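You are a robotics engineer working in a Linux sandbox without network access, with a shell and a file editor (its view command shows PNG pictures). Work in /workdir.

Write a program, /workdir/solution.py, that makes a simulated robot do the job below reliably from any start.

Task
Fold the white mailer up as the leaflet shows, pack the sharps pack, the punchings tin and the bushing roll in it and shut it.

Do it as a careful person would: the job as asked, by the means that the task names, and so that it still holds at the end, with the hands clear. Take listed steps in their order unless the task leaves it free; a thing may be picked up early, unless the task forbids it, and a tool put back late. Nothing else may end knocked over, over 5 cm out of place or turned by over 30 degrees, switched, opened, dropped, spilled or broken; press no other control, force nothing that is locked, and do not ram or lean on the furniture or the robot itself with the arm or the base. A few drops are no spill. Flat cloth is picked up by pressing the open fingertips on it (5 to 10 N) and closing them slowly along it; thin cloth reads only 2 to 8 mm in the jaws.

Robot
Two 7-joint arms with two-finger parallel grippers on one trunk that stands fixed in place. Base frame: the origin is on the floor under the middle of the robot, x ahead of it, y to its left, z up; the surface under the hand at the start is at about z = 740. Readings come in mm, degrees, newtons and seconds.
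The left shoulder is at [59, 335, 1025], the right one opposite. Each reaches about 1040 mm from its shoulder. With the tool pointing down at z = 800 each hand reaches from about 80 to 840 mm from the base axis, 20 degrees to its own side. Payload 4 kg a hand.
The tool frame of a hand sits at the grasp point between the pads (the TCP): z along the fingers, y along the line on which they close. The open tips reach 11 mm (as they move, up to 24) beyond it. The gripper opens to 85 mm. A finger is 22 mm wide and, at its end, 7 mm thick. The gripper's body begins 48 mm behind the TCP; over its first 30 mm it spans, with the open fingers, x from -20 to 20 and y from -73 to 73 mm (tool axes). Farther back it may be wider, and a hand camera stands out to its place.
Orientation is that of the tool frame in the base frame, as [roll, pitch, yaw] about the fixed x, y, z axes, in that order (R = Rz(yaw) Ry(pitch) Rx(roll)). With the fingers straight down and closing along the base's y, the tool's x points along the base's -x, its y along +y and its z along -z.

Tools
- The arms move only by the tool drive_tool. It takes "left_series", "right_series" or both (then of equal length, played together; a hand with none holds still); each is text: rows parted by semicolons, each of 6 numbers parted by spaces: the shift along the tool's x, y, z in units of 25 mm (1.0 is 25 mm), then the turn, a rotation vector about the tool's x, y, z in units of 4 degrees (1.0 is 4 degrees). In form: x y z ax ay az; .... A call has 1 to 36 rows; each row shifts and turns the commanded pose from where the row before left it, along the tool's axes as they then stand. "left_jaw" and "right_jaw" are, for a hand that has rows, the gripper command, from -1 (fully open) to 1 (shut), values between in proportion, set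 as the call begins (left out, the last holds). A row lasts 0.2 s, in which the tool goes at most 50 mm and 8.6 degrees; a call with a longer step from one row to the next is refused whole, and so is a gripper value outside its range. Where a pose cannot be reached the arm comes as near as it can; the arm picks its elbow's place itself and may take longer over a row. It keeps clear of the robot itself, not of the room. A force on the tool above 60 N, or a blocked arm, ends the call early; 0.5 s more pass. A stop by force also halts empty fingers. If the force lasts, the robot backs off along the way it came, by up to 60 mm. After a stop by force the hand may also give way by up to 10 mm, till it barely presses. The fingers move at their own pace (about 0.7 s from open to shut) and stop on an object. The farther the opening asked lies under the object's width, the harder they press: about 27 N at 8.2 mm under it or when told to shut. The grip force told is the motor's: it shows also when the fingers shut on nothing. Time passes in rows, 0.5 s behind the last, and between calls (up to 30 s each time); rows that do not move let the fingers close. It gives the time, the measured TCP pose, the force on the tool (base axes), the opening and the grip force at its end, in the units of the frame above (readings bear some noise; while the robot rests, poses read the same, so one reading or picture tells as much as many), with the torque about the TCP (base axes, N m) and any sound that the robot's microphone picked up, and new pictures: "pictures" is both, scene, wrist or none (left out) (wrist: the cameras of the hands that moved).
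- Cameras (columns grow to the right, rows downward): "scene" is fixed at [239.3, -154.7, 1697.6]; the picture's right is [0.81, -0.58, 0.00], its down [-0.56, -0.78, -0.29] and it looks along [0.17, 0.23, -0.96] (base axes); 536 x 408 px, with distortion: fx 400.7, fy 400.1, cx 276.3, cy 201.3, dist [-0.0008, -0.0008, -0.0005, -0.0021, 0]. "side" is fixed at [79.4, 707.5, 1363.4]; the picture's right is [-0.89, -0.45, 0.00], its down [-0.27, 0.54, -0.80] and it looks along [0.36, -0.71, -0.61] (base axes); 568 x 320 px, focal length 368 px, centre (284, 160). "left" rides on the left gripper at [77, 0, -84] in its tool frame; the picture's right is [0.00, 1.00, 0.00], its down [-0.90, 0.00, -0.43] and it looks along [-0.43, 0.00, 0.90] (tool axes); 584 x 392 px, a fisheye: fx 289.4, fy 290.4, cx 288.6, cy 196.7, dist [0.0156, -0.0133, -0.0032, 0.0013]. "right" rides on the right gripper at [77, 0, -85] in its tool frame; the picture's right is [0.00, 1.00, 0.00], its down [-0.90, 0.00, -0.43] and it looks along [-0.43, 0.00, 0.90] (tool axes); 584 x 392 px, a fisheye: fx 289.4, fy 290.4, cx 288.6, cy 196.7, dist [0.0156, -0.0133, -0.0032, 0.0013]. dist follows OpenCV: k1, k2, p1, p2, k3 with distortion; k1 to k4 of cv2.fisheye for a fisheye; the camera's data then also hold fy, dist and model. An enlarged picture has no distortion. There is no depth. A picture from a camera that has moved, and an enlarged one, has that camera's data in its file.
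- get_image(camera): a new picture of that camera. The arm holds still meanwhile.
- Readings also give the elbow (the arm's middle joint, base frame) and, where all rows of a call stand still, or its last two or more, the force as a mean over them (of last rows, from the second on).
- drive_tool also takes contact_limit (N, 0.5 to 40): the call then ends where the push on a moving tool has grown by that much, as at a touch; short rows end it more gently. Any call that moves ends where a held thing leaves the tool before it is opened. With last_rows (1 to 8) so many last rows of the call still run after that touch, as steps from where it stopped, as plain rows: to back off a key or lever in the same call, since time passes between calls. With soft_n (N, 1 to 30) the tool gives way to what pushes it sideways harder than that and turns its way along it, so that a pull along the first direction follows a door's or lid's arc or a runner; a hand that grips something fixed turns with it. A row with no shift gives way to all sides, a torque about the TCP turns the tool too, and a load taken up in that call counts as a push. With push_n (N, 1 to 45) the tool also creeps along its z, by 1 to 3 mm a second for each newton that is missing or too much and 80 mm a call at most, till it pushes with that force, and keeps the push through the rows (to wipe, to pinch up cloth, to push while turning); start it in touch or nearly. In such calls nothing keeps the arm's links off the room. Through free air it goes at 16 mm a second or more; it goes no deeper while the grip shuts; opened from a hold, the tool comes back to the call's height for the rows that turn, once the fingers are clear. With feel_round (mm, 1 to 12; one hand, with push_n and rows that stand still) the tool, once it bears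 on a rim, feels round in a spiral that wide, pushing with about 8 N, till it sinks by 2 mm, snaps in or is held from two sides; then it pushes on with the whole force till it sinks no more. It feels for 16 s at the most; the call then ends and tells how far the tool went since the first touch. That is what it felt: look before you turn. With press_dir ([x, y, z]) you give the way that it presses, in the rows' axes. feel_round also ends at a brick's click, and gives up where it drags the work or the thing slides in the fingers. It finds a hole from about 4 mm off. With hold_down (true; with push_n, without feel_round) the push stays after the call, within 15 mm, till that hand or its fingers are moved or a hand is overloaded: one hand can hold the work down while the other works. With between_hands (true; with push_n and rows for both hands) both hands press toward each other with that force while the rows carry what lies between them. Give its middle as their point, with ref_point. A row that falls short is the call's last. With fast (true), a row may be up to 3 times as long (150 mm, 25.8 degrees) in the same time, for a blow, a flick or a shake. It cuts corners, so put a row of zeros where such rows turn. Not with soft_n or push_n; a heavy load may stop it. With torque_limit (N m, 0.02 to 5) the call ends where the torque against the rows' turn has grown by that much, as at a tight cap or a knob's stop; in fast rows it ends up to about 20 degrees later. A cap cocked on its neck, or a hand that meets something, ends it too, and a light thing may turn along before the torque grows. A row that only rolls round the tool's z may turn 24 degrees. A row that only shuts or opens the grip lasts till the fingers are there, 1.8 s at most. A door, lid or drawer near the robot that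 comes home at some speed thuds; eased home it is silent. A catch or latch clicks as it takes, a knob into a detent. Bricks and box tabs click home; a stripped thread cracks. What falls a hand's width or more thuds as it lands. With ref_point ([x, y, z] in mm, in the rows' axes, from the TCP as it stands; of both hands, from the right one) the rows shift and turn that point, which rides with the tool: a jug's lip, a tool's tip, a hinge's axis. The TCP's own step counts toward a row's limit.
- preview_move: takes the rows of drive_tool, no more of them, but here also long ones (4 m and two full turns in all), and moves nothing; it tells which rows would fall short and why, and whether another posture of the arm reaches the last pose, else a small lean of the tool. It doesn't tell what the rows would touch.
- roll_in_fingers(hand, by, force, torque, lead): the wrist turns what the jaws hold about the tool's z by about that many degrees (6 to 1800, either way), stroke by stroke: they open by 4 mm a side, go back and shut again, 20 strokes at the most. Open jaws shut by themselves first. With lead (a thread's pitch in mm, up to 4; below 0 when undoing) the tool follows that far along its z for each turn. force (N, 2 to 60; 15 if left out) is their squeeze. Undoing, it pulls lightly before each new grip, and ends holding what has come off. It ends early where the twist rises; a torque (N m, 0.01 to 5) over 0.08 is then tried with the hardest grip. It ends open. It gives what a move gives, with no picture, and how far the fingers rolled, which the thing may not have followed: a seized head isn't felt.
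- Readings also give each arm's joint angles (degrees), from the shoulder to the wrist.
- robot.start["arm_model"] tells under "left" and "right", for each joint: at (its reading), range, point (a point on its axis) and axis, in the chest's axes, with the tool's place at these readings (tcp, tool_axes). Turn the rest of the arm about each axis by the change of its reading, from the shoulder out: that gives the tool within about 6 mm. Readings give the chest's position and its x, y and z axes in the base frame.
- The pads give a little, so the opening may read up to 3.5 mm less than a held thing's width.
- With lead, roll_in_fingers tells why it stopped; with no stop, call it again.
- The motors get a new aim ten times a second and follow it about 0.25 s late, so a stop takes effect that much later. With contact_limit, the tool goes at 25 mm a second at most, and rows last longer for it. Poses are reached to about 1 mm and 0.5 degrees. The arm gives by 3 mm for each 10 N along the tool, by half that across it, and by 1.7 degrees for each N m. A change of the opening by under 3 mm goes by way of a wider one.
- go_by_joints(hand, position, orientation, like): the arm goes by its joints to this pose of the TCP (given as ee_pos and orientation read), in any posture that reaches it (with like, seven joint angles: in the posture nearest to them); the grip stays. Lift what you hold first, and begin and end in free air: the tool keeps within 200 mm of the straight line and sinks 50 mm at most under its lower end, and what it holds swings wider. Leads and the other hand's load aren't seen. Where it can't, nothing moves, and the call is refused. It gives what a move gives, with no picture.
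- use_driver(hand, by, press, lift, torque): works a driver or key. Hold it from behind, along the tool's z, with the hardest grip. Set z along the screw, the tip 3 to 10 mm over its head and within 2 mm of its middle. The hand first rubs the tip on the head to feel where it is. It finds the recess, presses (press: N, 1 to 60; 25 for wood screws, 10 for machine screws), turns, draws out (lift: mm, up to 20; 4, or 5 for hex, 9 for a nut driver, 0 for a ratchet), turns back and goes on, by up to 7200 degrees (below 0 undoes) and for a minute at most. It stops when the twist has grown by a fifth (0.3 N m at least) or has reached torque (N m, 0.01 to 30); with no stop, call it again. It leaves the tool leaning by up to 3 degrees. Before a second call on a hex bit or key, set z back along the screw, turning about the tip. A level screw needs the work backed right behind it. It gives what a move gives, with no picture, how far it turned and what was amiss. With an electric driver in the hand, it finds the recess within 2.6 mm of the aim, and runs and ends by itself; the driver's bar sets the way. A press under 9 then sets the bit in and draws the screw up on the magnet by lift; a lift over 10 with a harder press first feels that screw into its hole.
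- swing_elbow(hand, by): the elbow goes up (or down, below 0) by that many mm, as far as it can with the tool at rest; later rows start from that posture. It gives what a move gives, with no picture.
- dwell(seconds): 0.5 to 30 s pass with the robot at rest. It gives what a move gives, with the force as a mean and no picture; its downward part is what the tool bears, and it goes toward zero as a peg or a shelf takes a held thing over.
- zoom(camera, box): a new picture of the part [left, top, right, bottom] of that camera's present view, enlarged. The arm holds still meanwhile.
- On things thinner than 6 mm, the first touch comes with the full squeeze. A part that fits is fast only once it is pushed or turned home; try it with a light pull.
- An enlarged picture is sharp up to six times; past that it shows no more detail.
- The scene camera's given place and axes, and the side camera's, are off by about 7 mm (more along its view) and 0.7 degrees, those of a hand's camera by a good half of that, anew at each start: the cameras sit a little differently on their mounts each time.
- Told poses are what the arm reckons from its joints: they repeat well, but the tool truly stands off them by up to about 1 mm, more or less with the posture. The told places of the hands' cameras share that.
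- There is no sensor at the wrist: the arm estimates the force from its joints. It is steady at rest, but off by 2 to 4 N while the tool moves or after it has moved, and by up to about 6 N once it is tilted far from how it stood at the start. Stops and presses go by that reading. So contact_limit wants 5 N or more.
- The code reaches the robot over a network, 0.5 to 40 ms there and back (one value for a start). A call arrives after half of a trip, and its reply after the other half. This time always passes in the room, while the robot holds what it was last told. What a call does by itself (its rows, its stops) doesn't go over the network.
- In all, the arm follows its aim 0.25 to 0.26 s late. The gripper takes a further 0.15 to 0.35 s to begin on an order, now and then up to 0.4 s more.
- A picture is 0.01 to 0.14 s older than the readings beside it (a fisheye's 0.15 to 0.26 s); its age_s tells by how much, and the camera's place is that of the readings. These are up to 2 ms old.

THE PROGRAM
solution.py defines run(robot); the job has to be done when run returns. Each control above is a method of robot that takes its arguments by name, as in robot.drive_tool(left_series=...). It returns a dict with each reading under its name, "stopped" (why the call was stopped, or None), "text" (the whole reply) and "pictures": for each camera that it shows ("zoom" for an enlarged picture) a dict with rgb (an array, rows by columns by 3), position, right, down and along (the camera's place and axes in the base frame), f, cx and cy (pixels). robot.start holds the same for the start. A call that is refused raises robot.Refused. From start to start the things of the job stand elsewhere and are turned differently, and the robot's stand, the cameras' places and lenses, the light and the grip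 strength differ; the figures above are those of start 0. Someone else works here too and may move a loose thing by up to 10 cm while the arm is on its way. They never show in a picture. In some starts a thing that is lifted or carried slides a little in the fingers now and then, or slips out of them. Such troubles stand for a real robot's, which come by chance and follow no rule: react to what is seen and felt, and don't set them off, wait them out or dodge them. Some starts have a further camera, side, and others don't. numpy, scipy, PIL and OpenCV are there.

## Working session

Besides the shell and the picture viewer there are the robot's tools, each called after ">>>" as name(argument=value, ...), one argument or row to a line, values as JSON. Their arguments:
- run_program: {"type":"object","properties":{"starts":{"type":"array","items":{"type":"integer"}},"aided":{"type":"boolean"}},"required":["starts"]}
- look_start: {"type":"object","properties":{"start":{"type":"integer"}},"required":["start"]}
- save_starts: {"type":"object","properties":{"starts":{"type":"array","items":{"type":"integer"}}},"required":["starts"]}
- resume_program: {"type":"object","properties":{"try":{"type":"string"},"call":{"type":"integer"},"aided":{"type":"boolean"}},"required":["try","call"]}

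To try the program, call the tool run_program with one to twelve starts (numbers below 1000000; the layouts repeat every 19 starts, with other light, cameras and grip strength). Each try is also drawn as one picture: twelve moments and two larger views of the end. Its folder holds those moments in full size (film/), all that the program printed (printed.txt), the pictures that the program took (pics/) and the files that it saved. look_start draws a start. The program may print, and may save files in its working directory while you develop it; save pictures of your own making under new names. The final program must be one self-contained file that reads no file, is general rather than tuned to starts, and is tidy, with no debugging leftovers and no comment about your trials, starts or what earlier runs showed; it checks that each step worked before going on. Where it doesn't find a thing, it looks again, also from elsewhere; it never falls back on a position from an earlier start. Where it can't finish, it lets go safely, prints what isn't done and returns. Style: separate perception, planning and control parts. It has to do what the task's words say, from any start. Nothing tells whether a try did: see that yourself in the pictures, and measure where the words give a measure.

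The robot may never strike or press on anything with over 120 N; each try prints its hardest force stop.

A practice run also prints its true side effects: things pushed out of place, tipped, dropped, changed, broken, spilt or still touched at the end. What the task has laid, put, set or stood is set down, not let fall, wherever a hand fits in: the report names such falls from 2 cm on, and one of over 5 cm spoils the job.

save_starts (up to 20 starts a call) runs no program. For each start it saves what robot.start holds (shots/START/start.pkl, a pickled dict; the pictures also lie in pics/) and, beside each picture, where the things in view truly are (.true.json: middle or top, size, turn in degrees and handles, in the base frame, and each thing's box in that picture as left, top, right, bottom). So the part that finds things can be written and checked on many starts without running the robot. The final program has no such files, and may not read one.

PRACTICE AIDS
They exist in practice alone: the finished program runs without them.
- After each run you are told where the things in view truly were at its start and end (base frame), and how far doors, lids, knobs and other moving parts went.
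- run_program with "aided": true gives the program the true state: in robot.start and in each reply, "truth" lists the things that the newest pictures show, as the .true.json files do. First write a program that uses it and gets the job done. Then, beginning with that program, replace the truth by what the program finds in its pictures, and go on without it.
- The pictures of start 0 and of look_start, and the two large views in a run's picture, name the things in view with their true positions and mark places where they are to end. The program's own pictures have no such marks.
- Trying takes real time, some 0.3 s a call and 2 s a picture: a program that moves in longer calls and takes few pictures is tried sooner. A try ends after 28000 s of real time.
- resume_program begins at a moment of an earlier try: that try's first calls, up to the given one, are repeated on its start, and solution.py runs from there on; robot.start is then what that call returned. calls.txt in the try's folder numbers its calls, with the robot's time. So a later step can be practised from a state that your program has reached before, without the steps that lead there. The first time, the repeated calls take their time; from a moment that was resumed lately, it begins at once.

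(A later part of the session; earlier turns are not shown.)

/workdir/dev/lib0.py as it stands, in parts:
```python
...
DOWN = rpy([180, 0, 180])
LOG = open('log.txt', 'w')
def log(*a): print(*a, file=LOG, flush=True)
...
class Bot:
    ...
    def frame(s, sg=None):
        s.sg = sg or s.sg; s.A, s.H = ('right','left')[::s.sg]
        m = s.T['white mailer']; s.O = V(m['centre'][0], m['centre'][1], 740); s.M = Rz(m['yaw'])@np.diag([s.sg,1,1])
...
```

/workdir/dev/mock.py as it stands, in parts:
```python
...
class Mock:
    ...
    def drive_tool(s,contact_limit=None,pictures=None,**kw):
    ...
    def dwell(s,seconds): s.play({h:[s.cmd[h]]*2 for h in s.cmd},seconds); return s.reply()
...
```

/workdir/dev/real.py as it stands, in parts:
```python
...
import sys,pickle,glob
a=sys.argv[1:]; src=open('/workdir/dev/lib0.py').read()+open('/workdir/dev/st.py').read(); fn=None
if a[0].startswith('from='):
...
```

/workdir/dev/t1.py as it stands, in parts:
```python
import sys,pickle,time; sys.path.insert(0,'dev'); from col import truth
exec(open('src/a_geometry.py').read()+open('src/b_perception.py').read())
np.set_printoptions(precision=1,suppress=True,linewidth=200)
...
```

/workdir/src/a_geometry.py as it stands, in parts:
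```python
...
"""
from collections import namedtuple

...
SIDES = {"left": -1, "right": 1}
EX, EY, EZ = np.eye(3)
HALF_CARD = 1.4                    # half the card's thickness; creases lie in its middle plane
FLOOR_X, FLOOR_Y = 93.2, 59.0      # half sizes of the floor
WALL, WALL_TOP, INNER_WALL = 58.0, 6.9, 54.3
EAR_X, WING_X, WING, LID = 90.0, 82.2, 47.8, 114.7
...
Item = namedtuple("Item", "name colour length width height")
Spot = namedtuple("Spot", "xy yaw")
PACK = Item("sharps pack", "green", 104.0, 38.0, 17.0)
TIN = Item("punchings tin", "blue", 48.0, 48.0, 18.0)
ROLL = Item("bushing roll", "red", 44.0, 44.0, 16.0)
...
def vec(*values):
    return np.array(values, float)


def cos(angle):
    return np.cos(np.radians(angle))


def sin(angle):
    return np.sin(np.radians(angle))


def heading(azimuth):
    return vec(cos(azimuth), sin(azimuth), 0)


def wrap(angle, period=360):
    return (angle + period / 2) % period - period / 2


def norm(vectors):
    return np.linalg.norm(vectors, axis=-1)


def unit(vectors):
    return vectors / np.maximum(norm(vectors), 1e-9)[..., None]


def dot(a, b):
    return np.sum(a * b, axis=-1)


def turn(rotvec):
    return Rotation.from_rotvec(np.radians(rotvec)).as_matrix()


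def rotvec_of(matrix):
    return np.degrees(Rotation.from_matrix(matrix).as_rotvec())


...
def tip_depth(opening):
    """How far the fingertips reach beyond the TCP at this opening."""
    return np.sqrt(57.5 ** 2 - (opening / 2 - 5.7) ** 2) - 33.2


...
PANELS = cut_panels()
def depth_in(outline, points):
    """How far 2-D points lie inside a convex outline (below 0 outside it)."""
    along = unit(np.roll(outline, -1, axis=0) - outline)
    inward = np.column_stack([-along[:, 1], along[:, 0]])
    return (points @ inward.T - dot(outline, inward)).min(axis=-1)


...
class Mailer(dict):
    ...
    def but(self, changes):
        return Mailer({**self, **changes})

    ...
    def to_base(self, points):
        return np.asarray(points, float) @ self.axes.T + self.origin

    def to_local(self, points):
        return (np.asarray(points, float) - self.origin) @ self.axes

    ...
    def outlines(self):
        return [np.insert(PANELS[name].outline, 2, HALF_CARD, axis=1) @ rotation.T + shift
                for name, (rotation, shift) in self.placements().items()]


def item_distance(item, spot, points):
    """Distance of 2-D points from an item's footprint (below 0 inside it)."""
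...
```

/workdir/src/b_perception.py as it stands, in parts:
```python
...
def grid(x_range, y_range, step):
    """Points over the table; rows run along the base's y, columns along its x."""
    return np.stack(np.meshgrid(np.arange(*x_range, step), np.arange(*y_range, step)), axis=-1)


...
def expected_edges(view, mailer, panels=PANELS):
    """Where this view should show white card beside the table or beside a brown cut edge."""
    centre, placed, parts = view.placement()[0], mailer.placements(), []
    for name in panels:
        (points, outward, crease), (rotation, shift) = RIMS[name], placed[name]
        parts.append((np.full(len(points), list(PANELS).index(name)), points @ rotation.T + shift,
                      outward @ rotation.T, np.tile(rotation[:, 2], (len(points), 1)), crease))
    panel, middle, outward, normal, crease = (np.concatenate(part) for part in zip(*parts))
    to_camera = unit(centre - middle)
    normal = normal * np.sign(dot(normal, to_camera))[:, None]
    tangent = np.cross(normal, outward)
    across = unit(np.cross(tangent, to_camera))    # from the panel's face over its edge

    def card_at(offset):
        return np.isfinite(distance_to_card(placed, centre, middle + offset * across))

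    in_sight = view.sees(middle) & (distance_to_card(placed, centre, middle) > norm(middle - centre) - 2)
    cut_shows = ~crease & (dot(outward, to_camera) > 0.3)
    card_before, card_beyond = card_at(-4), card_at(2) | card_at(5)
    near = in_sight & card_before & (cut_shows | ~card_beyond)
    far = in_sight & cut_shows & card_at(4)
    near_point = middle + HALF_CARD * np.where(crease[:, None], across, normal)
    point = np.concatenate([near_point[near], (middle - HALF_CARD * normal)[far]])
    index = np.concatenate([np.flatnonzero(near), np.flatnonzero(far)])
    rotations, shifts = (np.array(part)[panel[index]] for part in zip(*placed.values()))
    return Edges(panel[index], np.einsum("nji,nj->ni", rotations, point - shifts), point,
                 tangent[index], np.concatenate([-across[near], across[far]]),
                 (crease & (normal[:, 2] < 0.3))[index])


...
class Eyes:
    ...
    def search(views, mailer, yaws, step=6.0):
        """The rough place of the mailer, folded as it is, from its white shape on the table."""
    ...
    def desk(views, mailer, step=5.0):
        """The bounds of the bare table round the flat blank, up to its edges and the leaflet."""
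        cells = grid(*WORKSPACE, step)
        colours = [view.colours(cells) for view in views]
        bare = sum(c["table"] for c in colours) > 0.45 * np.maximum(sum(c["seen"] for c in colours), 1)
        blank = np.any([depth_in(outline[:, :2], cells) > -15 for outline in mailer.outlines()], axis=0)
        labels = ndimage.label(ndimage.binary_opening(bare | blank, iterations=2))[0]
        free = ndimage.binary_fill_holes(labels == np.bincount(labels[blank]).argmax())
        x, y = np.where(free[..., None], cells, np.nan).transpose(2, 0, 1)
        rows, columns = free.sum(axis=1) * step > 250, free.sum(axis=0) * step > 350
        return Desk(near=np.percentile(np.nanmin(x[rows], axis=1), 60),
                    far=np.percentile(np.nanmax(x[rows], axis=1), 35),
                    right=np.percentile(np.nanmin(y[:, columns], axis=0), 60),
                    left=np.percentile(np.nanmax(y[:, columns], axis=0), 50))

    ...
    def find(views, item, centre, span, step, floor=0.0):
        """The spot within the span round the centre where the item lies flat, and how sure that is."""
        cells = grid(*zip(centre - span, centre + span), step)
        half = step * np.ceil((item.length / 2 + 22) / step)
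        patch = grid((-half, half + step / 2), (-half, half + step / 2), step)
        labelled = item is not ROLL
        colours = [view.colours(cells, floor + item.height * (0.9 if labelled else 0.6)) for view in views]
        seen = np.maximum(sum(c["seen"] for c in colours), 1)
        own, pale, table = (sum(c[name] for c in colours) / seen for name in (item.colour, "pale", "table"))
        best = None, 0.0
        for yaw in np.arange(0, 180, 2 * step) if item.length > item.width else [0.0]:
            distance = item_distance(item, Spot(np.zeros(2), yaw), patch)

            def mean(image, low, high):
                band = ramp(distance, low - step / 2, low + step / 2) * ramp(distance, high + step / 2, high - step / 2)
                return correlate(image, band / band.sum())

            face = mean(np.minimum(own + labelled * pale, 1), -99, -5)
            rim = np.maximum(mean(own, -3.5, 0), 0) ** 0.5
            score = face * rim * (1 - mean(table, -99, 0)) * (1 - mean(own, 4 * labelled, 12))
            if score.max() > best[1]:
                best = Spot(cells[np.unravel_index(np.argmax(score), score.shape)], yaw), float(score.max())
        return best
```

```bash
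cd /workdir; python - <<'E'
s=open('src/b_perception.py').read()
s=s.replace("right=np.percentile(np.nanmin(y[:, columns], axis=0), 60)","right=np.percentile(np.nanmin(y[:, columns], axis=0), 75)")
s=s.replace("face = mean(np.minimum(own + labelled * pale, 1), -99, -5)","face = mean(np.maximum(0.7 * own, pale) if labelled else own, -99, -5)")
s=s.replace("""    normal = normal * np.sign(dot(normal, to_camera))[:, None]
""","""    roof = normal[:, 2] < -0.7                     # outside up, so brighter than the walls round it
    normal = normal * np.sign(dot(normal, to_camera))[:, None]
""").replace("(cut_shows | ~card_beyond)","(cut_shows | ~card_beyond | roof & crease)")
open('src/b_perception.py','w').write(s)
E
cat > src/c_planning.py <<'E'
# ---------------------------------------------------------------------------------------------
# Planning
# ---------------------------------------------------------------------------------------------

Pose = namedtuple("Pose", "position axes")

TIP = vec(0, 0, 24)                # the middle of the shut fingertips, in the tool's frame
FINGER_X, FINGER_Y = 11.0, 7.0     # a fingertip's half width and its thickness
HOVER = 4.0                        # a pressing finger starts this far over the card
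GRIP_HEIGHT = 4.0                  # of the fingertips over the foot of a gripped item
SQUARE_YAW = -90.0                 # the lid points away from the robot
CAMERA_AZIMUTHS = np.arange(95, 275, 10.0)


def tool(camera, lean=0.0, toward=0.0):
    """Tool axes: fingers down, the camera at one azimuth, the wrist leaning toward another."""
    return turn(lean * heading(toward + 90)) @ turn(camera * EZ) @ np.diag([1.0, -1, -1])


def edgewise(along, outward, slant):
    """Tool axes with the pads parallel to a flap, the wrist `slant` off its crease's direction."""
    z = -(along * cos(slant) + outward * sin(slant))
    x = along * sin(slant) - outward * cos(slant)
    return np.column_stack([x, np.cross(z, x), z])


def lowest_tip(axes):
    """The point of the shut fingertips that meets a level surface first."""
    return TIP - vec(FINGER_X, FINGER_Y, 0) * np.clip(20 * axes[2], -1, 1)


def shifted(pose, shift):
    return Pose(pose.position + shift, pose.axes)


def backed(pose, distance):
    return shifted(pose, -distance * pose.axes[:, 2])


def raised(pose, height):
    return shifted(pose, height * EZ)


class Plan:
    """Paths for the work on one side of the mailer; the left side is the right one mirrored.
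    The hand of that side works while the other holds the mailer down."""

    def __init__(self, mailer, side):
        self.mailer, self.side, self.sign = mailer, side, SIDES[side]
        self.axes = mailer.axes @ np.diag([self.sign, 1, 1])

    def pose(self, point, axes, ref=TIP):
        """The pose that puts the tool's point `ref` at this point of the mailer's frame."""
        axes = self.axes @ axes
        position = self.mailer.origin + self.axes @ vec(*point) - axes @ ref
        return Pose(position, axes @ np.diag([1, self.sign, 1]))

    def local(self, spot):
        x, y, _ = self.mailer.to_local([*spot.xy, 0])
        return Spot(vec(self.sign * x, y), self.sign * (spot.yaw - self.mailer["yaw"]))

    # Looking and holding

    def standby(self):
        """Clear of the mailer, with all of it in the hand's camera."""
        return self.pose((190, -30, 110), tool(180, 42))

    def overhead(self, camera):
        return self.pose((115, 40, 140), tool(camera, 15))

    def over_floor(self, x, y, axes):
        return self.pose((x, y, 2 * HALF_CARD + HOVER), axes, lowest_tip(axes))

    def over_wall_top(self, opening):
        """Both fingertips on the far side wall's outer edge, out of the lid's way."""
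        point = (-FLOOR_X - HALF_CARD, 0, WALL + 2 * HALF_CARD + HOVER)
        return self.pose(point, tool(180, 25, 180), vec(-6, 0, tip_depth(opening)))

    # Front and back wall

    def edge_lift(self, hinge, outward, length, top, axes, ref, push):
        """A fingertip bears on a flat panel's edge and carries it up round the crease.
        Gives the way there, the stroke and the way off."""
        def at(radius, height):
            return self.pose(vec(*hinge, height) + radius * heading(outward), axes, ref)

        stroke = [at(length + 6, -0.5), at(length, -0.9), at(length - push, -1.8)]
        stroke += [at((length - push) * cos(a), (length - push / 3) * sin(a)) for a in range(4, top + 1, 4)]
        return [at(length + 7, 40), at(length + 7, 8)], stroke, [at(length + 5, length * sin(top) - 3)]

    def front_lift(self, push):
        return self.edge_lift((25, -FLOOR_Y), -90, WALL, 64, tool(270), TIP - FINGER_X * EX, push)

    def wing_lift(self, push):
        return self.edge_lift((WING_X, 188), 0, WING, 76, tool(180), TIP + FINGER_X * EX, push)

    def front_overfold(self, top):
        """A fingertip goes under the lifted front wall and bends it far inward, so that it
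        springs back to upright. Gives the way in and the way out."""
        def at(out, height):
            return self.pose((25, -FLOOR_Y - out, height), tool(270), TIP - FINGER_X * EX)

        def on_wall(a):
            return at(47 * cos(a) + HALF_CARD * sin(a), 47 * sin(a) + HALF_CARD * (1 - cos(a)))

        under = min(self.mailer["front wall"], 27)
        way_in = [at(64, 70), at(63, WALL * sin(under) - 12)]
        way_in += [at(53 * cos(a), WALL * sin(a) - 11) for a in np.linspace(under, 90, 8)]
        way_in += [on_wall(a) for a in np.linspace(99, top, 9)]
        return way_in, [on_wall(a) for a in (120, 100, 80, 70)] + [at(41, 80)]

    def wing_handle(self, wing, back, lid):
        """The jaws on the lid's wing, at these folds of the wing, the back wall and the lid."""
        point, axes = vec(104, 173, HALF_CARD), edgewise(EY, EX, 80)
        for name, angle in (("right lid wing", wing), ("lid", lid), ("back wall", back)):
            panel = PANELS[name]
            rotation = turn(angle * panel.axis)
            point, axes = panel.hinge + rotation @ (point - panel.hinge), rotation @ axes
        return self.pose(point, axes)

    def back_overfold(self, top):
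        """Held by its wing, the lid levers the back wall up and far inward, then back to upright."""
        back, lid = self.mailer["back wall"], self.mailer["lid"]
        wing = 48 if back < 15 else self.mailer[f"{self.side} lid wing"]
        way_in = [self.wing_handle(wing * min(1, 1.25 * (1 - t)), back + t * (90 - back), lid)
                  for t in np.linspace(0, 1, 2 + int(abs(90 - back) / 6.5))]
        way_in += [self.wing_handle(0, a, min(lid, 0.97 * (90 - a))) for a in np.linspace(96, top, 13)]
        return way_in, [self.wing_handle(0, 90 + 48 * t, -32 - 18 * t) for t in np.linspace(1, 0, 7)]

    # Ears and wings: one finger sweeps the flap round, then the jaws crease it against its panel.

    @staticmethod
    def crease_opening(angle):
        return 30 * np.tan(np.radians(180 - angle)) + 2 * HALF_CARD

    def ear_fold(self, end, opening, top):
        """Gives the way there, the sweep, the pose for creasing and the way off."""
        t, axes, height = (1, tool(180, 66), 38) if end == "back" else (-1, tool(180, 15), 28)

        def at(out, inward, up=0.0, width=opening):
            point = (EAR_X + out, t * (FLOOR_Y - inward + width / 2), height + up)
            return self.pose(point, axes, vec(FINGER_X, 0, tip_depth(width)))

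        if end == "back":
            way_there = [at(110, -48, 70), at(70, -48, 10), at(36, -48)]
        else:
            way_there = [at(38, -46, 60), at(38, -46)]
        sweep = [at(*p) for p in ((37, -19), (38, -2), (31, 12), (22, 20), (10, 25), (1, 27), (-10, 28), (-30, 30))]
        gap = self.crease_opening(top)
        return way_there, sweep, at(-30, gap - HALF_CARD, 0, gap), [at(-28, 32), at(25, 33), at(80, 30, 60)]

    def lid_frame(self, tilt):
        """The lid's hinge, its direction and its inner normal, tilted forward from upright."""
        back = self.mailer["back wall"]
        hinge = vec(0, FLOOR_Y + WALL * cos(back), HALF_CARD + WALL * sin(back))
        return hinge, vec(0, -sin(tilt), cos(tilt)), vec(0, -cos(tilt), -sin(tilt))

    @property
    def lid_tilt(self):
        return self.mailer["back wall"] + self.mailer["lid"] - 90

    def wing_grip(self, angle, tilt):
        hinge, along, normal = self.lid_frame(tilt)
        outward = EX * cos(angle) + normal * sin(angle)
        return self.pose(hinge + WING_X * EX + 68 * along + 26 * outward, edgewise(along, outward, 50))

    def wing_fold(self, opening, top):
        """Gives the way there, the sweep, the pose for creasing and the way off."""
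        hinge, along, normal = self.lid_frame(self.lid_tilt + 3)
        axes = edgewise(along, EX, 50)

        def at(out, inward, width=opening):
            point = hinge + (WING_X + out) * EX + 70 * along + (inward - width / 2) * normal
            return self.pose(point, axes, vec(FINGER_X, 0, tip_depth(width)))

        sweep = [at(*p) for p in ((20, 25), (10, 29), (0, 30), (-12, 28), (-30, 26))]
        gap = self.crease_opening(top)
        return [at(70, 50), at(55, 25)], sweep, at(-30, gap - HALF_CARD, gap), [at(-28, 32), at(-10, 34), at(70, 34)]

    def tuck_grip(self, angle, tilt):
        hinge, along, normal = self.lid_frame(tilt)
        outward = along * cos(angle) + normal * sin(angle)
        return self.pose(hinge + LID * along + 34 * outward + 12 * EX, edgewise(outward, EX, 60))

    # Side walls

    def outer_finger(self, point, lean=0.0, opening=0.0, behind_pad=0.0, across=0.0):
        """The tip of the finger that is farther from the box, with the jaws across the wall."""
        ref = vec(across, opening / 2 + behind_pad, tip_depth(opening))
        return self.pose(point, tool(270, lean), ref)

    def shoulder_lift(self, push):
        """Lifts the outer wall by the step in its edge; lifted by its end, only the inner wall
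        would bend. Gives the way there, the stroke and the way off."""
        def at(*point):
            return self.outer_finger(point, behind_pad=FINGER_Y, across=-FINGER_X)

        step, radius = FLOOR_X + WALL, WALL - push
        stroke = [at(160, -62, -0.5), at(158, -53, -0.7), at(step, -53, -0.9), at(step - push, -53, -1.8)]
        stroke += [at(FLOOR_X + radius * cos(a), -53, (WALL - 3) * sin(a)) for a in range(4, 53, 4)]
        return [at(160, -65, 80), at(160, -65, 8)], stroke, [at(138, -62, 39), at(150, -85, 44), at(190, -85, 80)]

    @staticmethod
    def on_inner_wall(outer, rolled, radius):
        """A point on the inner wall's face, with the outer wall up and the rest rolled this far."""
        def along(angle):
            return vec(cos(angle), 0, sin(angle))

        return (vec(FLOOR_X, 0, HALF_CARD) + WALL * along(outer) + WALL_TOP * along(outer + rolled / 2)
                + radius * along(outer + rolled) + HALF_CARD * along(outer + rolled - 90))

    def side_raise(self):
        """The shut fingers go under the lifted side and bend it up farther."""
        def at(point, lean=45):
            return self.outer_finger(point, lean, behind_pad=FINGER_Y)

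        start = np.clip(self.mailer[f"{self.side} outer wall"], 13, 20)
        arc = [self.on_inner_wall(a, 0, INNER_WALL) - (10, 0, 13) for a in np.linspace(start, 66, 7)]
        way_there = [at((225, 0, 70)), at((224, 0, arc[0][2] + 8)), at((212, 0, arc[0][2] - 3))]
        return way_there, [at(p) for p in arc], [at(self.on_inner_wall(a, 0, 35), 40) for a in (60, 45)]

    def side_roll(self, opening):
        """The open jaws stand the side up and roll its inner wall over the ears, to level."""
        keys = [(35, 0, 30), (45, 0, 26), (60, 0, 26), (75, 0, 26), (90, 0, 26), (90, 15, 26),
                (90, 30, 26), (90, 45, 26), (90, 55, 30), (90, 65, 35), (90, 72, 40)]
        path = [self.outer_finger(self.on_inner_wall(*key), 30, opening, FINGER_Y) for key in keys]
        return path + [self.outer_finger(self.on_inner_wall(90, rolled, 35), lean, opening)
                       for rolled, lean in ((82, 28), (92, 28), (100, 24))]

    def side_regrip(self, opening):
        """The open jaws take a rolled side that has sprung out and stand it up again."""
        start = self.mailer[f"{self.side} outer wall"]
        path = [self.outer_finger(self.on_inner_wall(outer, 100, 35), 114 - outer, opening)
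                for outer in np.linspace(np.clip(start, 45, 85), 90, 6)]
        return [backed(path[0], 50)] + path

    def side_close(self):
        """Openings and poses at which the jaws, astride the wall, close its two halves."""
        stages = []
        for rolled, lean in ((112, 16), (124, 8), (136, 2), (148, 0)):
            point = self.on_inner_wall(90, rolled, 36)
            opening = (FLOOR_X + HALF_CARD - point[0]) / cos(lean)
            stages.append((opening, self.outer_finger(point - EX, lean, opening)))
        for opening, height in ((23, 27), (14, 25)):
            stages.append((opening, self.outer_finger((FLOOR_X - opening, 0, height), 0, opening)))
        return stages

    def over_tabs(self):
        return self.pose((88.5, 0, WALL + 2 * HALF_CARD + HOVER), tool(270))

    # Packing

    def grasp(self, spot, height, width):
        """Fingertips this high on both sides of a local spot, the camera toward its yaw."""
        return self.pose((*spot.xy, height), tool(spot.yaw), vec(0, 0, tip_depth(width)))

    def gate(self, camera, height, width):
        """Beside the box and in front of its open lid: every way to or from the box leads here."""
        return self.grasp(Spot(vec(190, -30), camera), height, width)

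    def way_to_gate(self, spot, camera, height, width):
        aside = Spot(vec(max(spot.xy[0], 190), spot.xy[1]), spot.yaw)
        return [self.grasp(spot, height, width), self.grasp(aside, height, width), self.gate(camera, height, width)]

    def obstacles(self, desk, spots):
        """The open box, the desk's borders and the items, as blocks at local spots."""
        blocks = [(Item("lid", None, 170, 110, 230), Spot(vec(0, 125), 0))]
        for s in (-1, 1):
            blocks += [(Item("wall", None, 190, 3, 61), Spot(vec(0, s * 62), 0)),
                       (Item("wall", None, 10, 124, 61), Spot(vec(s * 90, 0), 0)),
                       (Item("wing", None, 8, 40, 170), Spot(vec(s * 81, 62), 0))]
        beyond = [(Item("leaflet", None, 400, 2000, 300), Spot(vec(desk.far + 215, 0), 0)),
                  (Item("case", None, 2000, 400, 30), Spot(vec(0, desk.right - 205), 0))]
        return blocks + [(block, self.local(spot)) for block, spot in beyond + list(spots.items())]

    @staticmethod
    def gripper_room(spot, opening, blocks):
        """The least distance between the blocks and a gripper that reaches down at a local spot."""
        parts = [(80, 0, 105, 20), (-40, 0, 105, 16), (0, 0, 100, 42)]
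        for s in (-1, 1):
            parts += [(55, 30 * s, 160, 25), (0, s * (opening / 2 + 18), 50, 13), (0, s * (opening / 2 + 9), 25, 10)]
            parts += [(x, s * (opening / 2 + 5), 0, 6) for x in (-6, 6)]
        parts = np.array(parts)
        xy = spot.xy + parts[:, :2] @ turn(spot.yaw * EZ)[:2, :2].T
        return min(np.min((item_distance(block, place, xy) - parts[:, 3])[parts[:, 2] < block.height])
                   for block, place in blocks)

    def choose_grasp(self, item, spot, blocks, liked):
        """The local spot and the opening with which the item is best taken, and the room there."""
        place = self.local(spot)
        azimuths = CAMERA_AZIMUTHS if item.length == item.width else [185 + wrap(place.yaw - 185, 180)]
        options = []
        for azimuth in azimuths:
            for spare in (7, 14, 24):
                grasp = Spot(place.xy, azimuth)
                room = self.gripper_room(grasp, item.width + spare, blocks)
                merit = min(room, spare / 2) - 0.01 * abs(azimuth - liked)
                options.append((merit, grasp, item.width + spare, room))
        return max(options, key=lambda option: option[0])[1:]

    def choose_berth(self, item, blocks):
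        """Where the gripper has room to set the item down in the box, and the place to which it
        is then pushed (or None), so that the next finds room too. Gives None if the floor is full."""
        def room(xy, yaw):
            rim = item_rim(item, Spot(vec(*xy), yaw))
            return min(item_distance(block, place, rim).min() for block, place in blocks if block.name != "wing")

        yaw = 180.0 if item is PACK else 270.0
        berths = {PACK: [((0, 2), (0, 30))],
                  TIN: [((-20, -18), (-44, -18)), ((20, -18), (44, -18))],
                  ROLL: [((23, -17), None), ((-23, -17), None)]}[item]
        berths += [(xy, None) for xy in grid((-26, 27), (-26, 33), 4).reshape(-1, 2)]
        for xy, pushed in berths:
            berth = Spot(vec(*xy), yaw)
            if min(room(xy, yaw), room(pushed or xy, yaw), self.gripper_room(berth, item.width + 6, blocks)) > 1:
                return berth, pushed and vec(*pushed)
        return None

    def push(self, item, berth, goal):
        """The shut fingers, from over an item in the box, slide it to the goal."""
        way = unit(goal - berth.xy)
        behind = (item.width / 2 + FINGER_Y + 1) * way
        keys = [(berth.xy - behind - 6 * way, 30), (berth.xy - behind - 6 * way, 13),
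                (goal - behind, 13), (goal - behind - 6 * way, 15)]
        return [self.grasp(Spot(xy, berth.yaw), height, 0) for xy, height in keys]

    # Lid

    def lid_close(self, opening):
        """The front finger brings the lid over and draws the tuck flap in behind the front wall,
        while the rear one presses the lid down. Gives the way there, the stroke and a last pat."""
        axes, ref = tool(180, 25), vec(-FINGER_X, -(opening + FINGER_Y) / 2, tip_depth(opening))

        def at(tilt, tuck, aside=0.0):
            hinge, along, _ = self.lid_frame(tilt)
            _, flap, inward = self.lid_frame(tilt + tuck)
            clear = HALF_CARD + FINGER_Y / 2 * abs(flap[2])
            return self.pose(hinge + LID * along + 30 * flap - clear * inward + (10 + aside) * EX, axes, ref)

        start = min(self.lid_tilt - 10, 30)
        way_there = [at(start, 45, 150), at(start, 45)]
        stroke = [at(tilt, 50) for tilt in np.arange(start + 5, 50, 6)]
        stroke += [at(*key) for key in ((50, 50), (51, 60), (52, 72), (53, 84), (54, 96), (56, 106),
                                        (61, 108), (66, 105), (70, 100), (72, 98))]
        pat = [self.pose((10, y, z), axes, ref) for y, z in ((-58, 68), (-38, 72), (-38, 59.5), (-38, 75))]
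        return way_there, stroke, pat


def item_rim(item, spot):
    """Points round an item's footprint."""
    angles = np.arange(0, 360, 15)
    rim = np.column_stack([cos(angles), sin(angles)])
    if item.length > item.width:
        rim /= np.abs(rim).max(axis=1, keepdims=True)
    return spot.xy + (rim * (item.length / 2, item.width / 2)) @ turn(spot.yaw * EZ)[:2, :2].T


def blank_route(mailer, goal, desk):
    """States along which the flat blank slides to the goal within the desk's bounds."""
    swing = wrap(goal["yaw"] - mailer["yaw"])
    route = []
    for t in np.linspace(0, 1, 4 + int(abs(swing) / 4)):
        state = mailer.but({key: (1 - t) * mailer[key] + t * goal[key] for key in "xy"})
        state["yaw"] = mailer["yaw"] + t * swing
        corners = np.vstack(state.outlines())[:, :2]
        inward = (np.maximum(vec(desk.near - 70, desk.right + 5) - corners.min(axis=0), 0)
                  + np.minimum(vec(desk.far - 5, desk.left + 10) - corners.max(axis=0), 0))
        route.append(state.but({"x": state["x"] + inward[0], "y": state["y"] + inward[1]}))
    return [mailer] + route


def working_room(route, item, spot):
    """How far an item is from the sliding blank, and from the fingers that will work round it."""
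    rim = item_rim(item, spot)
    room = min(-depth_in(outline[:, :2], rim).max() - 6 for state in route[1::2] + route[-1:]
               for outline in state.outlines())
    for x, y, radius in ((165, -73, 22), (148, 188, 22), (140, 130, 32), (222, 0, 20), (25, -135, 20)):
        for s in (-1, 1):
            room = min(room, item_distance(item, spot, route[-1].to_base([s * x, y, 0])[:2]) - radius)
    return room


def work_place(mailer, desk, spots):
    """Where the blank is best folded: square to the robot, in reach, with room round it."""
    x = min(max(405, desk.near + 122), desk.far - 295)
    highest = min(desk.left - 220, 210)
    options = [mailer.but({"x": x, "y": y, "yaw": SQUARE_YAW}) for y in highest - np.arange(0, 150, 10)]

    def merit(state):
        rooms = [working_room([state], item, spot) for item, spot in spots.items()]
        return min(rooms + [30]) - 0.05 * abs(state["y"] - 100)

    return max(options, key=merit)


def parking_spot(item, route, desk, spots):
    """A free place for an item that lies in the blank's way."""
    def merit(spot):
        rim = item_rim(item, spot)
        rooms = [item_distance(thing, place, rim).min() - 15 for thing, place in spots.items() if thing is not item]
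        return min(rooms + [working_room(route, item, spot), 25]) - 0.02 * norm(spot.xy - spots[item].xy)

    cells = grid((desk.near + 70, min(desk.far - 70, 680)), (desk.right + 65, route[-1]["y"] - 200), 25)
    return max((Spot(xy, 180.0) for xy in cells.reshape(-1, 2)), key=merit)


def drag_points(route):
    """For each hand a point of the blank, such that the hands stay side by side along the route."""
    across = heading(90 - route[len(route) // 2]["yaw"])
    middle = vec(0, 50 * abs(across[1]) ** 4, 0)
    reach = min(120, 78 / max(abs(across[0]), 0.1)) if abs(across[1]) > 0.4 else 110
    return {hand: middle - s * reach * across for hand, s in SIDES.items()}


def drag_pose(state, hand, point):
    s = SIDES[hand]
    axes = tool(90 * s, 25, -90 * s)
    return Pose(state.to_base(point + (2 * HALF_CARD + HOVER) * EZ) - axes @ lowest_tip(axes), axes)


E
cat > src/d_control.py <<'E'
# ---------------------------------------------------------------------------------------------
# Control
# ---------------------------------------------------------------------------------------------


class Trouble(Exception):
    """A step did not work."""


class Slipped(Trouble):
    """What the fingers held has left them."""


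def interpolate(paths, step):
    """Splits the hands' paths into equally many rows of at most this length and 8 degrees."""
    rows = {hand: [] for hand in paths}
    for k in range(1, max(len(path) for path in paths.values())):
        legs = {}
        for hand, path in paths.items():
            a, b = path[min(k - 1, len(path) - 1)], path[min(k, len(path) - 1)]
            legs[hand] = a, b.position - a.position, rotvec_of(a.axes.T @ b.axes)
        count = int(np.ceil(max(max(norm(shift) / step, norm(swing) / 8, 1) for _, shift, swing in legs.values())))
        for hand, (a, shift, swing) in legs.items():
            rows[hand] += [Pose(a.position + t * shift, a.axes @ turn(t * swing))
                           for t in np.arange(1, count + 1) / count]
    return rows


def series_text(poses):
    rows = [(*(a.axes.T @ (b.position - a.position) / 25), *(rotvec_of(a.axes.T @ b.axes) / 4))
            for a, b in zip(poses, poses[1:])]
    return ";".join(" ".join(f"{value:.5f}" for value in row) for row in rows)


class Hands:
    """Moves the arms through absolute poses and keeps track of what they were last told."""

    STIFFNESS = vec(1.5, 1.5, 2.6)                    # N/mm at the fingertips
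    POSTURE = [-10, 30, -40, 85, 18, 72, 55]          # elbow up, wrist in the middle of its range

    def __init__(self, robot):
        self.robot, self.reading = robot, robot.start
        self.aim = {hand: self.pose(hand) for hand in SIDES}
        self.trail = {hand: [] for hand in SIDES}     # the way back to where the hand was last clear
        self.pressing = {}                            # the pose from which a hand began to press
        self.clicked = False

    def pose(self, hand):
        axes = Rotation.from_euler("xyz", self.reading[f"{hand}_orientation"], degrees=True).as_matrix()
        return Pose(vec(*self.reading[f"{hand}_ee_pos"]), axes)

    def force(self, hand):
        return vec(*self.reading[f"{hand}_contact_force"])

    def width(self, hand):
        return self.reading[f"{hand}_width"]

    def note(self, reading):
        self.reading = reading
        self.clicked |= "click" in reading["text"]

    def take_posture(self, hand, pose):
        orientation = Rotation.from_matrix(pose.axes).as_euler("xyz", degrees=True)
        self.note(self.robot.go_by_joints(hand=hand, position=pose.position.tolist(),
                                          orientation=orientation.tolist(), like=self.POSTURE))
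        self.mark_clear(hand)

    def mark_clear(self, hand):
        """The hand stands in free air: it need never back out farther than to here."""
        self.aim[hand], self.trail[hand] = self.pose(hand), []

    def move(self, hand, path, opening=None, **options):
        return self.move_together({hand: path}, {} if opening is None else {hand: opening}, **options)

    def move_together(self, paths, openings=None, step=40.0, touch=None, carrying=False):
        """Follows the paths at `step` mm a row. With `touch` (N) it ends at a touch and gives True."""
        rows = interpolate({hand: [self.aim[hand], *path] for hand, path in paths.items()}, step)
        while any(rows.values()):
            order = {f"{hand}_series": series_text([self.aim[hand], *poses[:36]]) for hand, poses in rows.items()}
            for hand, opening in (openings or {}).items():
                order[f"{hand}_jaw"] = float(np.clip(1 - opening / 42.5, -1, 1))
            if touch:
                order["contact_limit"] = touch
            self.note(self.robot.drive_tool(**order))
            text = self.reading["text"]
            stopped = self.reading["stopped"] or text.partition("out of reach")[2].partition("\n")[0]
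            row = re.search(r"row (\d+)", stopped)
            done = min(int(row.group(1)) if row else 36, *(len(poses) for poses in rows.values()))
            for hand, poses in rows.items():
                self.trail[hand] += [self.aim[hand], *poses[:done - 1]]
                self.aim[hand], rows[hand] = poses[done - 1], poses[done:]
            if not stopped:
                continue
            wanted, self.aim = self.aim, {hand: self.pose(hand) for hand in SIDES}
            if "held thing" in stopped:
                if carrying:
                    raise Slipped("it slipped out of the fingers")
                self.move_together({hand: [pose] for hand, pose in wanted.items()}, openings, step=10)
            elif touch and self.reading["stopped"]:
                return True
            else:
                raise Trouble(f"an arm could not go on ({stopped.strip(', ')})")
        return False

    def grip(self, hand, opening):
        """Sets the jaws, waits for them and gives the opening that they reach."""
        self.move(hand, [self.aim[hand]] * 2, opening)
        return self.width(hand)

    def wait(self, seconds):
        self.note(self.robot.dwell(seconds=seconds))

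    def press(self, hand, push):
        """From just over a surface, bears on it with this force and stays so."""
        self.pressing[hand], free = self.aim[hand], self.force(hand)
        self.move(hand, [raised(self.aim[hand], push[2] / self.STIFFNESS[2] - HOVER)], step=6)
        for _ in range(3):
            excess = self.force(hand) - free + push
            if np.all(np.abs(excess) < (1.5, 1.5, 4)):
                break
            self.move(hand, [shifted(self.aim[hand], np.clip(excess / self.STIFFNESS, -8, 8))], step=6)
        if self.force(hand)[2] - free[2] < -0.4 * push[2]:
            raise Trouble("the pressing finger found nothing under it")

    def lift_off(self, hand, height=0.0):
        if hand in self.pressing:
            self.move(hand, [self.pressing.pop(hand)], step=8)
            self.move(hand, [raised(self.aim[hand], height)])

    def back_out(self, hand):
        """Goes back the way that the hand came."""
        self.pressing.pop(hand, None)
        self.move(hand, self.trail[hand][::-1])
        self.mark_clear(hand)


E
sed -i 's/^from collections import namedtuple/import re\nfrom collections import namedtuple/' src/a_geometry.py
python - <<'E'
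import numpy as np
g={}; exec(open('/workdir/dev/lib0.py').read().replace("LOG = open('log.txt', 'w')","")+open('/workdir/dev/st.py').read(),g)
R=g['lean'](30,0,270); print(R, -np.sign(R[0,1]))
E
```

```text
[[-0.  -0.9 -0.5]
 [-1.   0.   0. ]
 [ 0.   0.5 -0.9]] 1.0
```

```bash
cd /workdir; ls; ls src dev; wc -l src/*
```

```text
dev
pics
runs
shots
solution.py
src
start0
dev:
blank.png
cmd_back.pkl
cmd_earsL.pkl
cmd_earsR.pkl
cmd_front.pkl
cmd_home.pkl
cmd_liftL.pkl
cmd_rollL.pkl
cmd_wing.pkl
col.py
e1.py
geo.py
last.sh
leaf.png
lib0.py
m0.png
m1.png
mock.py
mont.py
ortho.py
real.py
sim.py
snap_back.pkl
snap_earsL.pkl
snap_earsR.pkl
snap_front.pkl
snap_home.pkl
snap_liftL.pkl
snap_rollL.pkl
snap_wing.pkl
st.py
t1.py
v.png

src:
a_geometry.py
b_perception.py
c_planning.py
d_control.py
  203 src/a_geometry.py
  323 src/b_perception.py
  420 src/c_planning.py
  136 src/d_control.py
 1082 total
```

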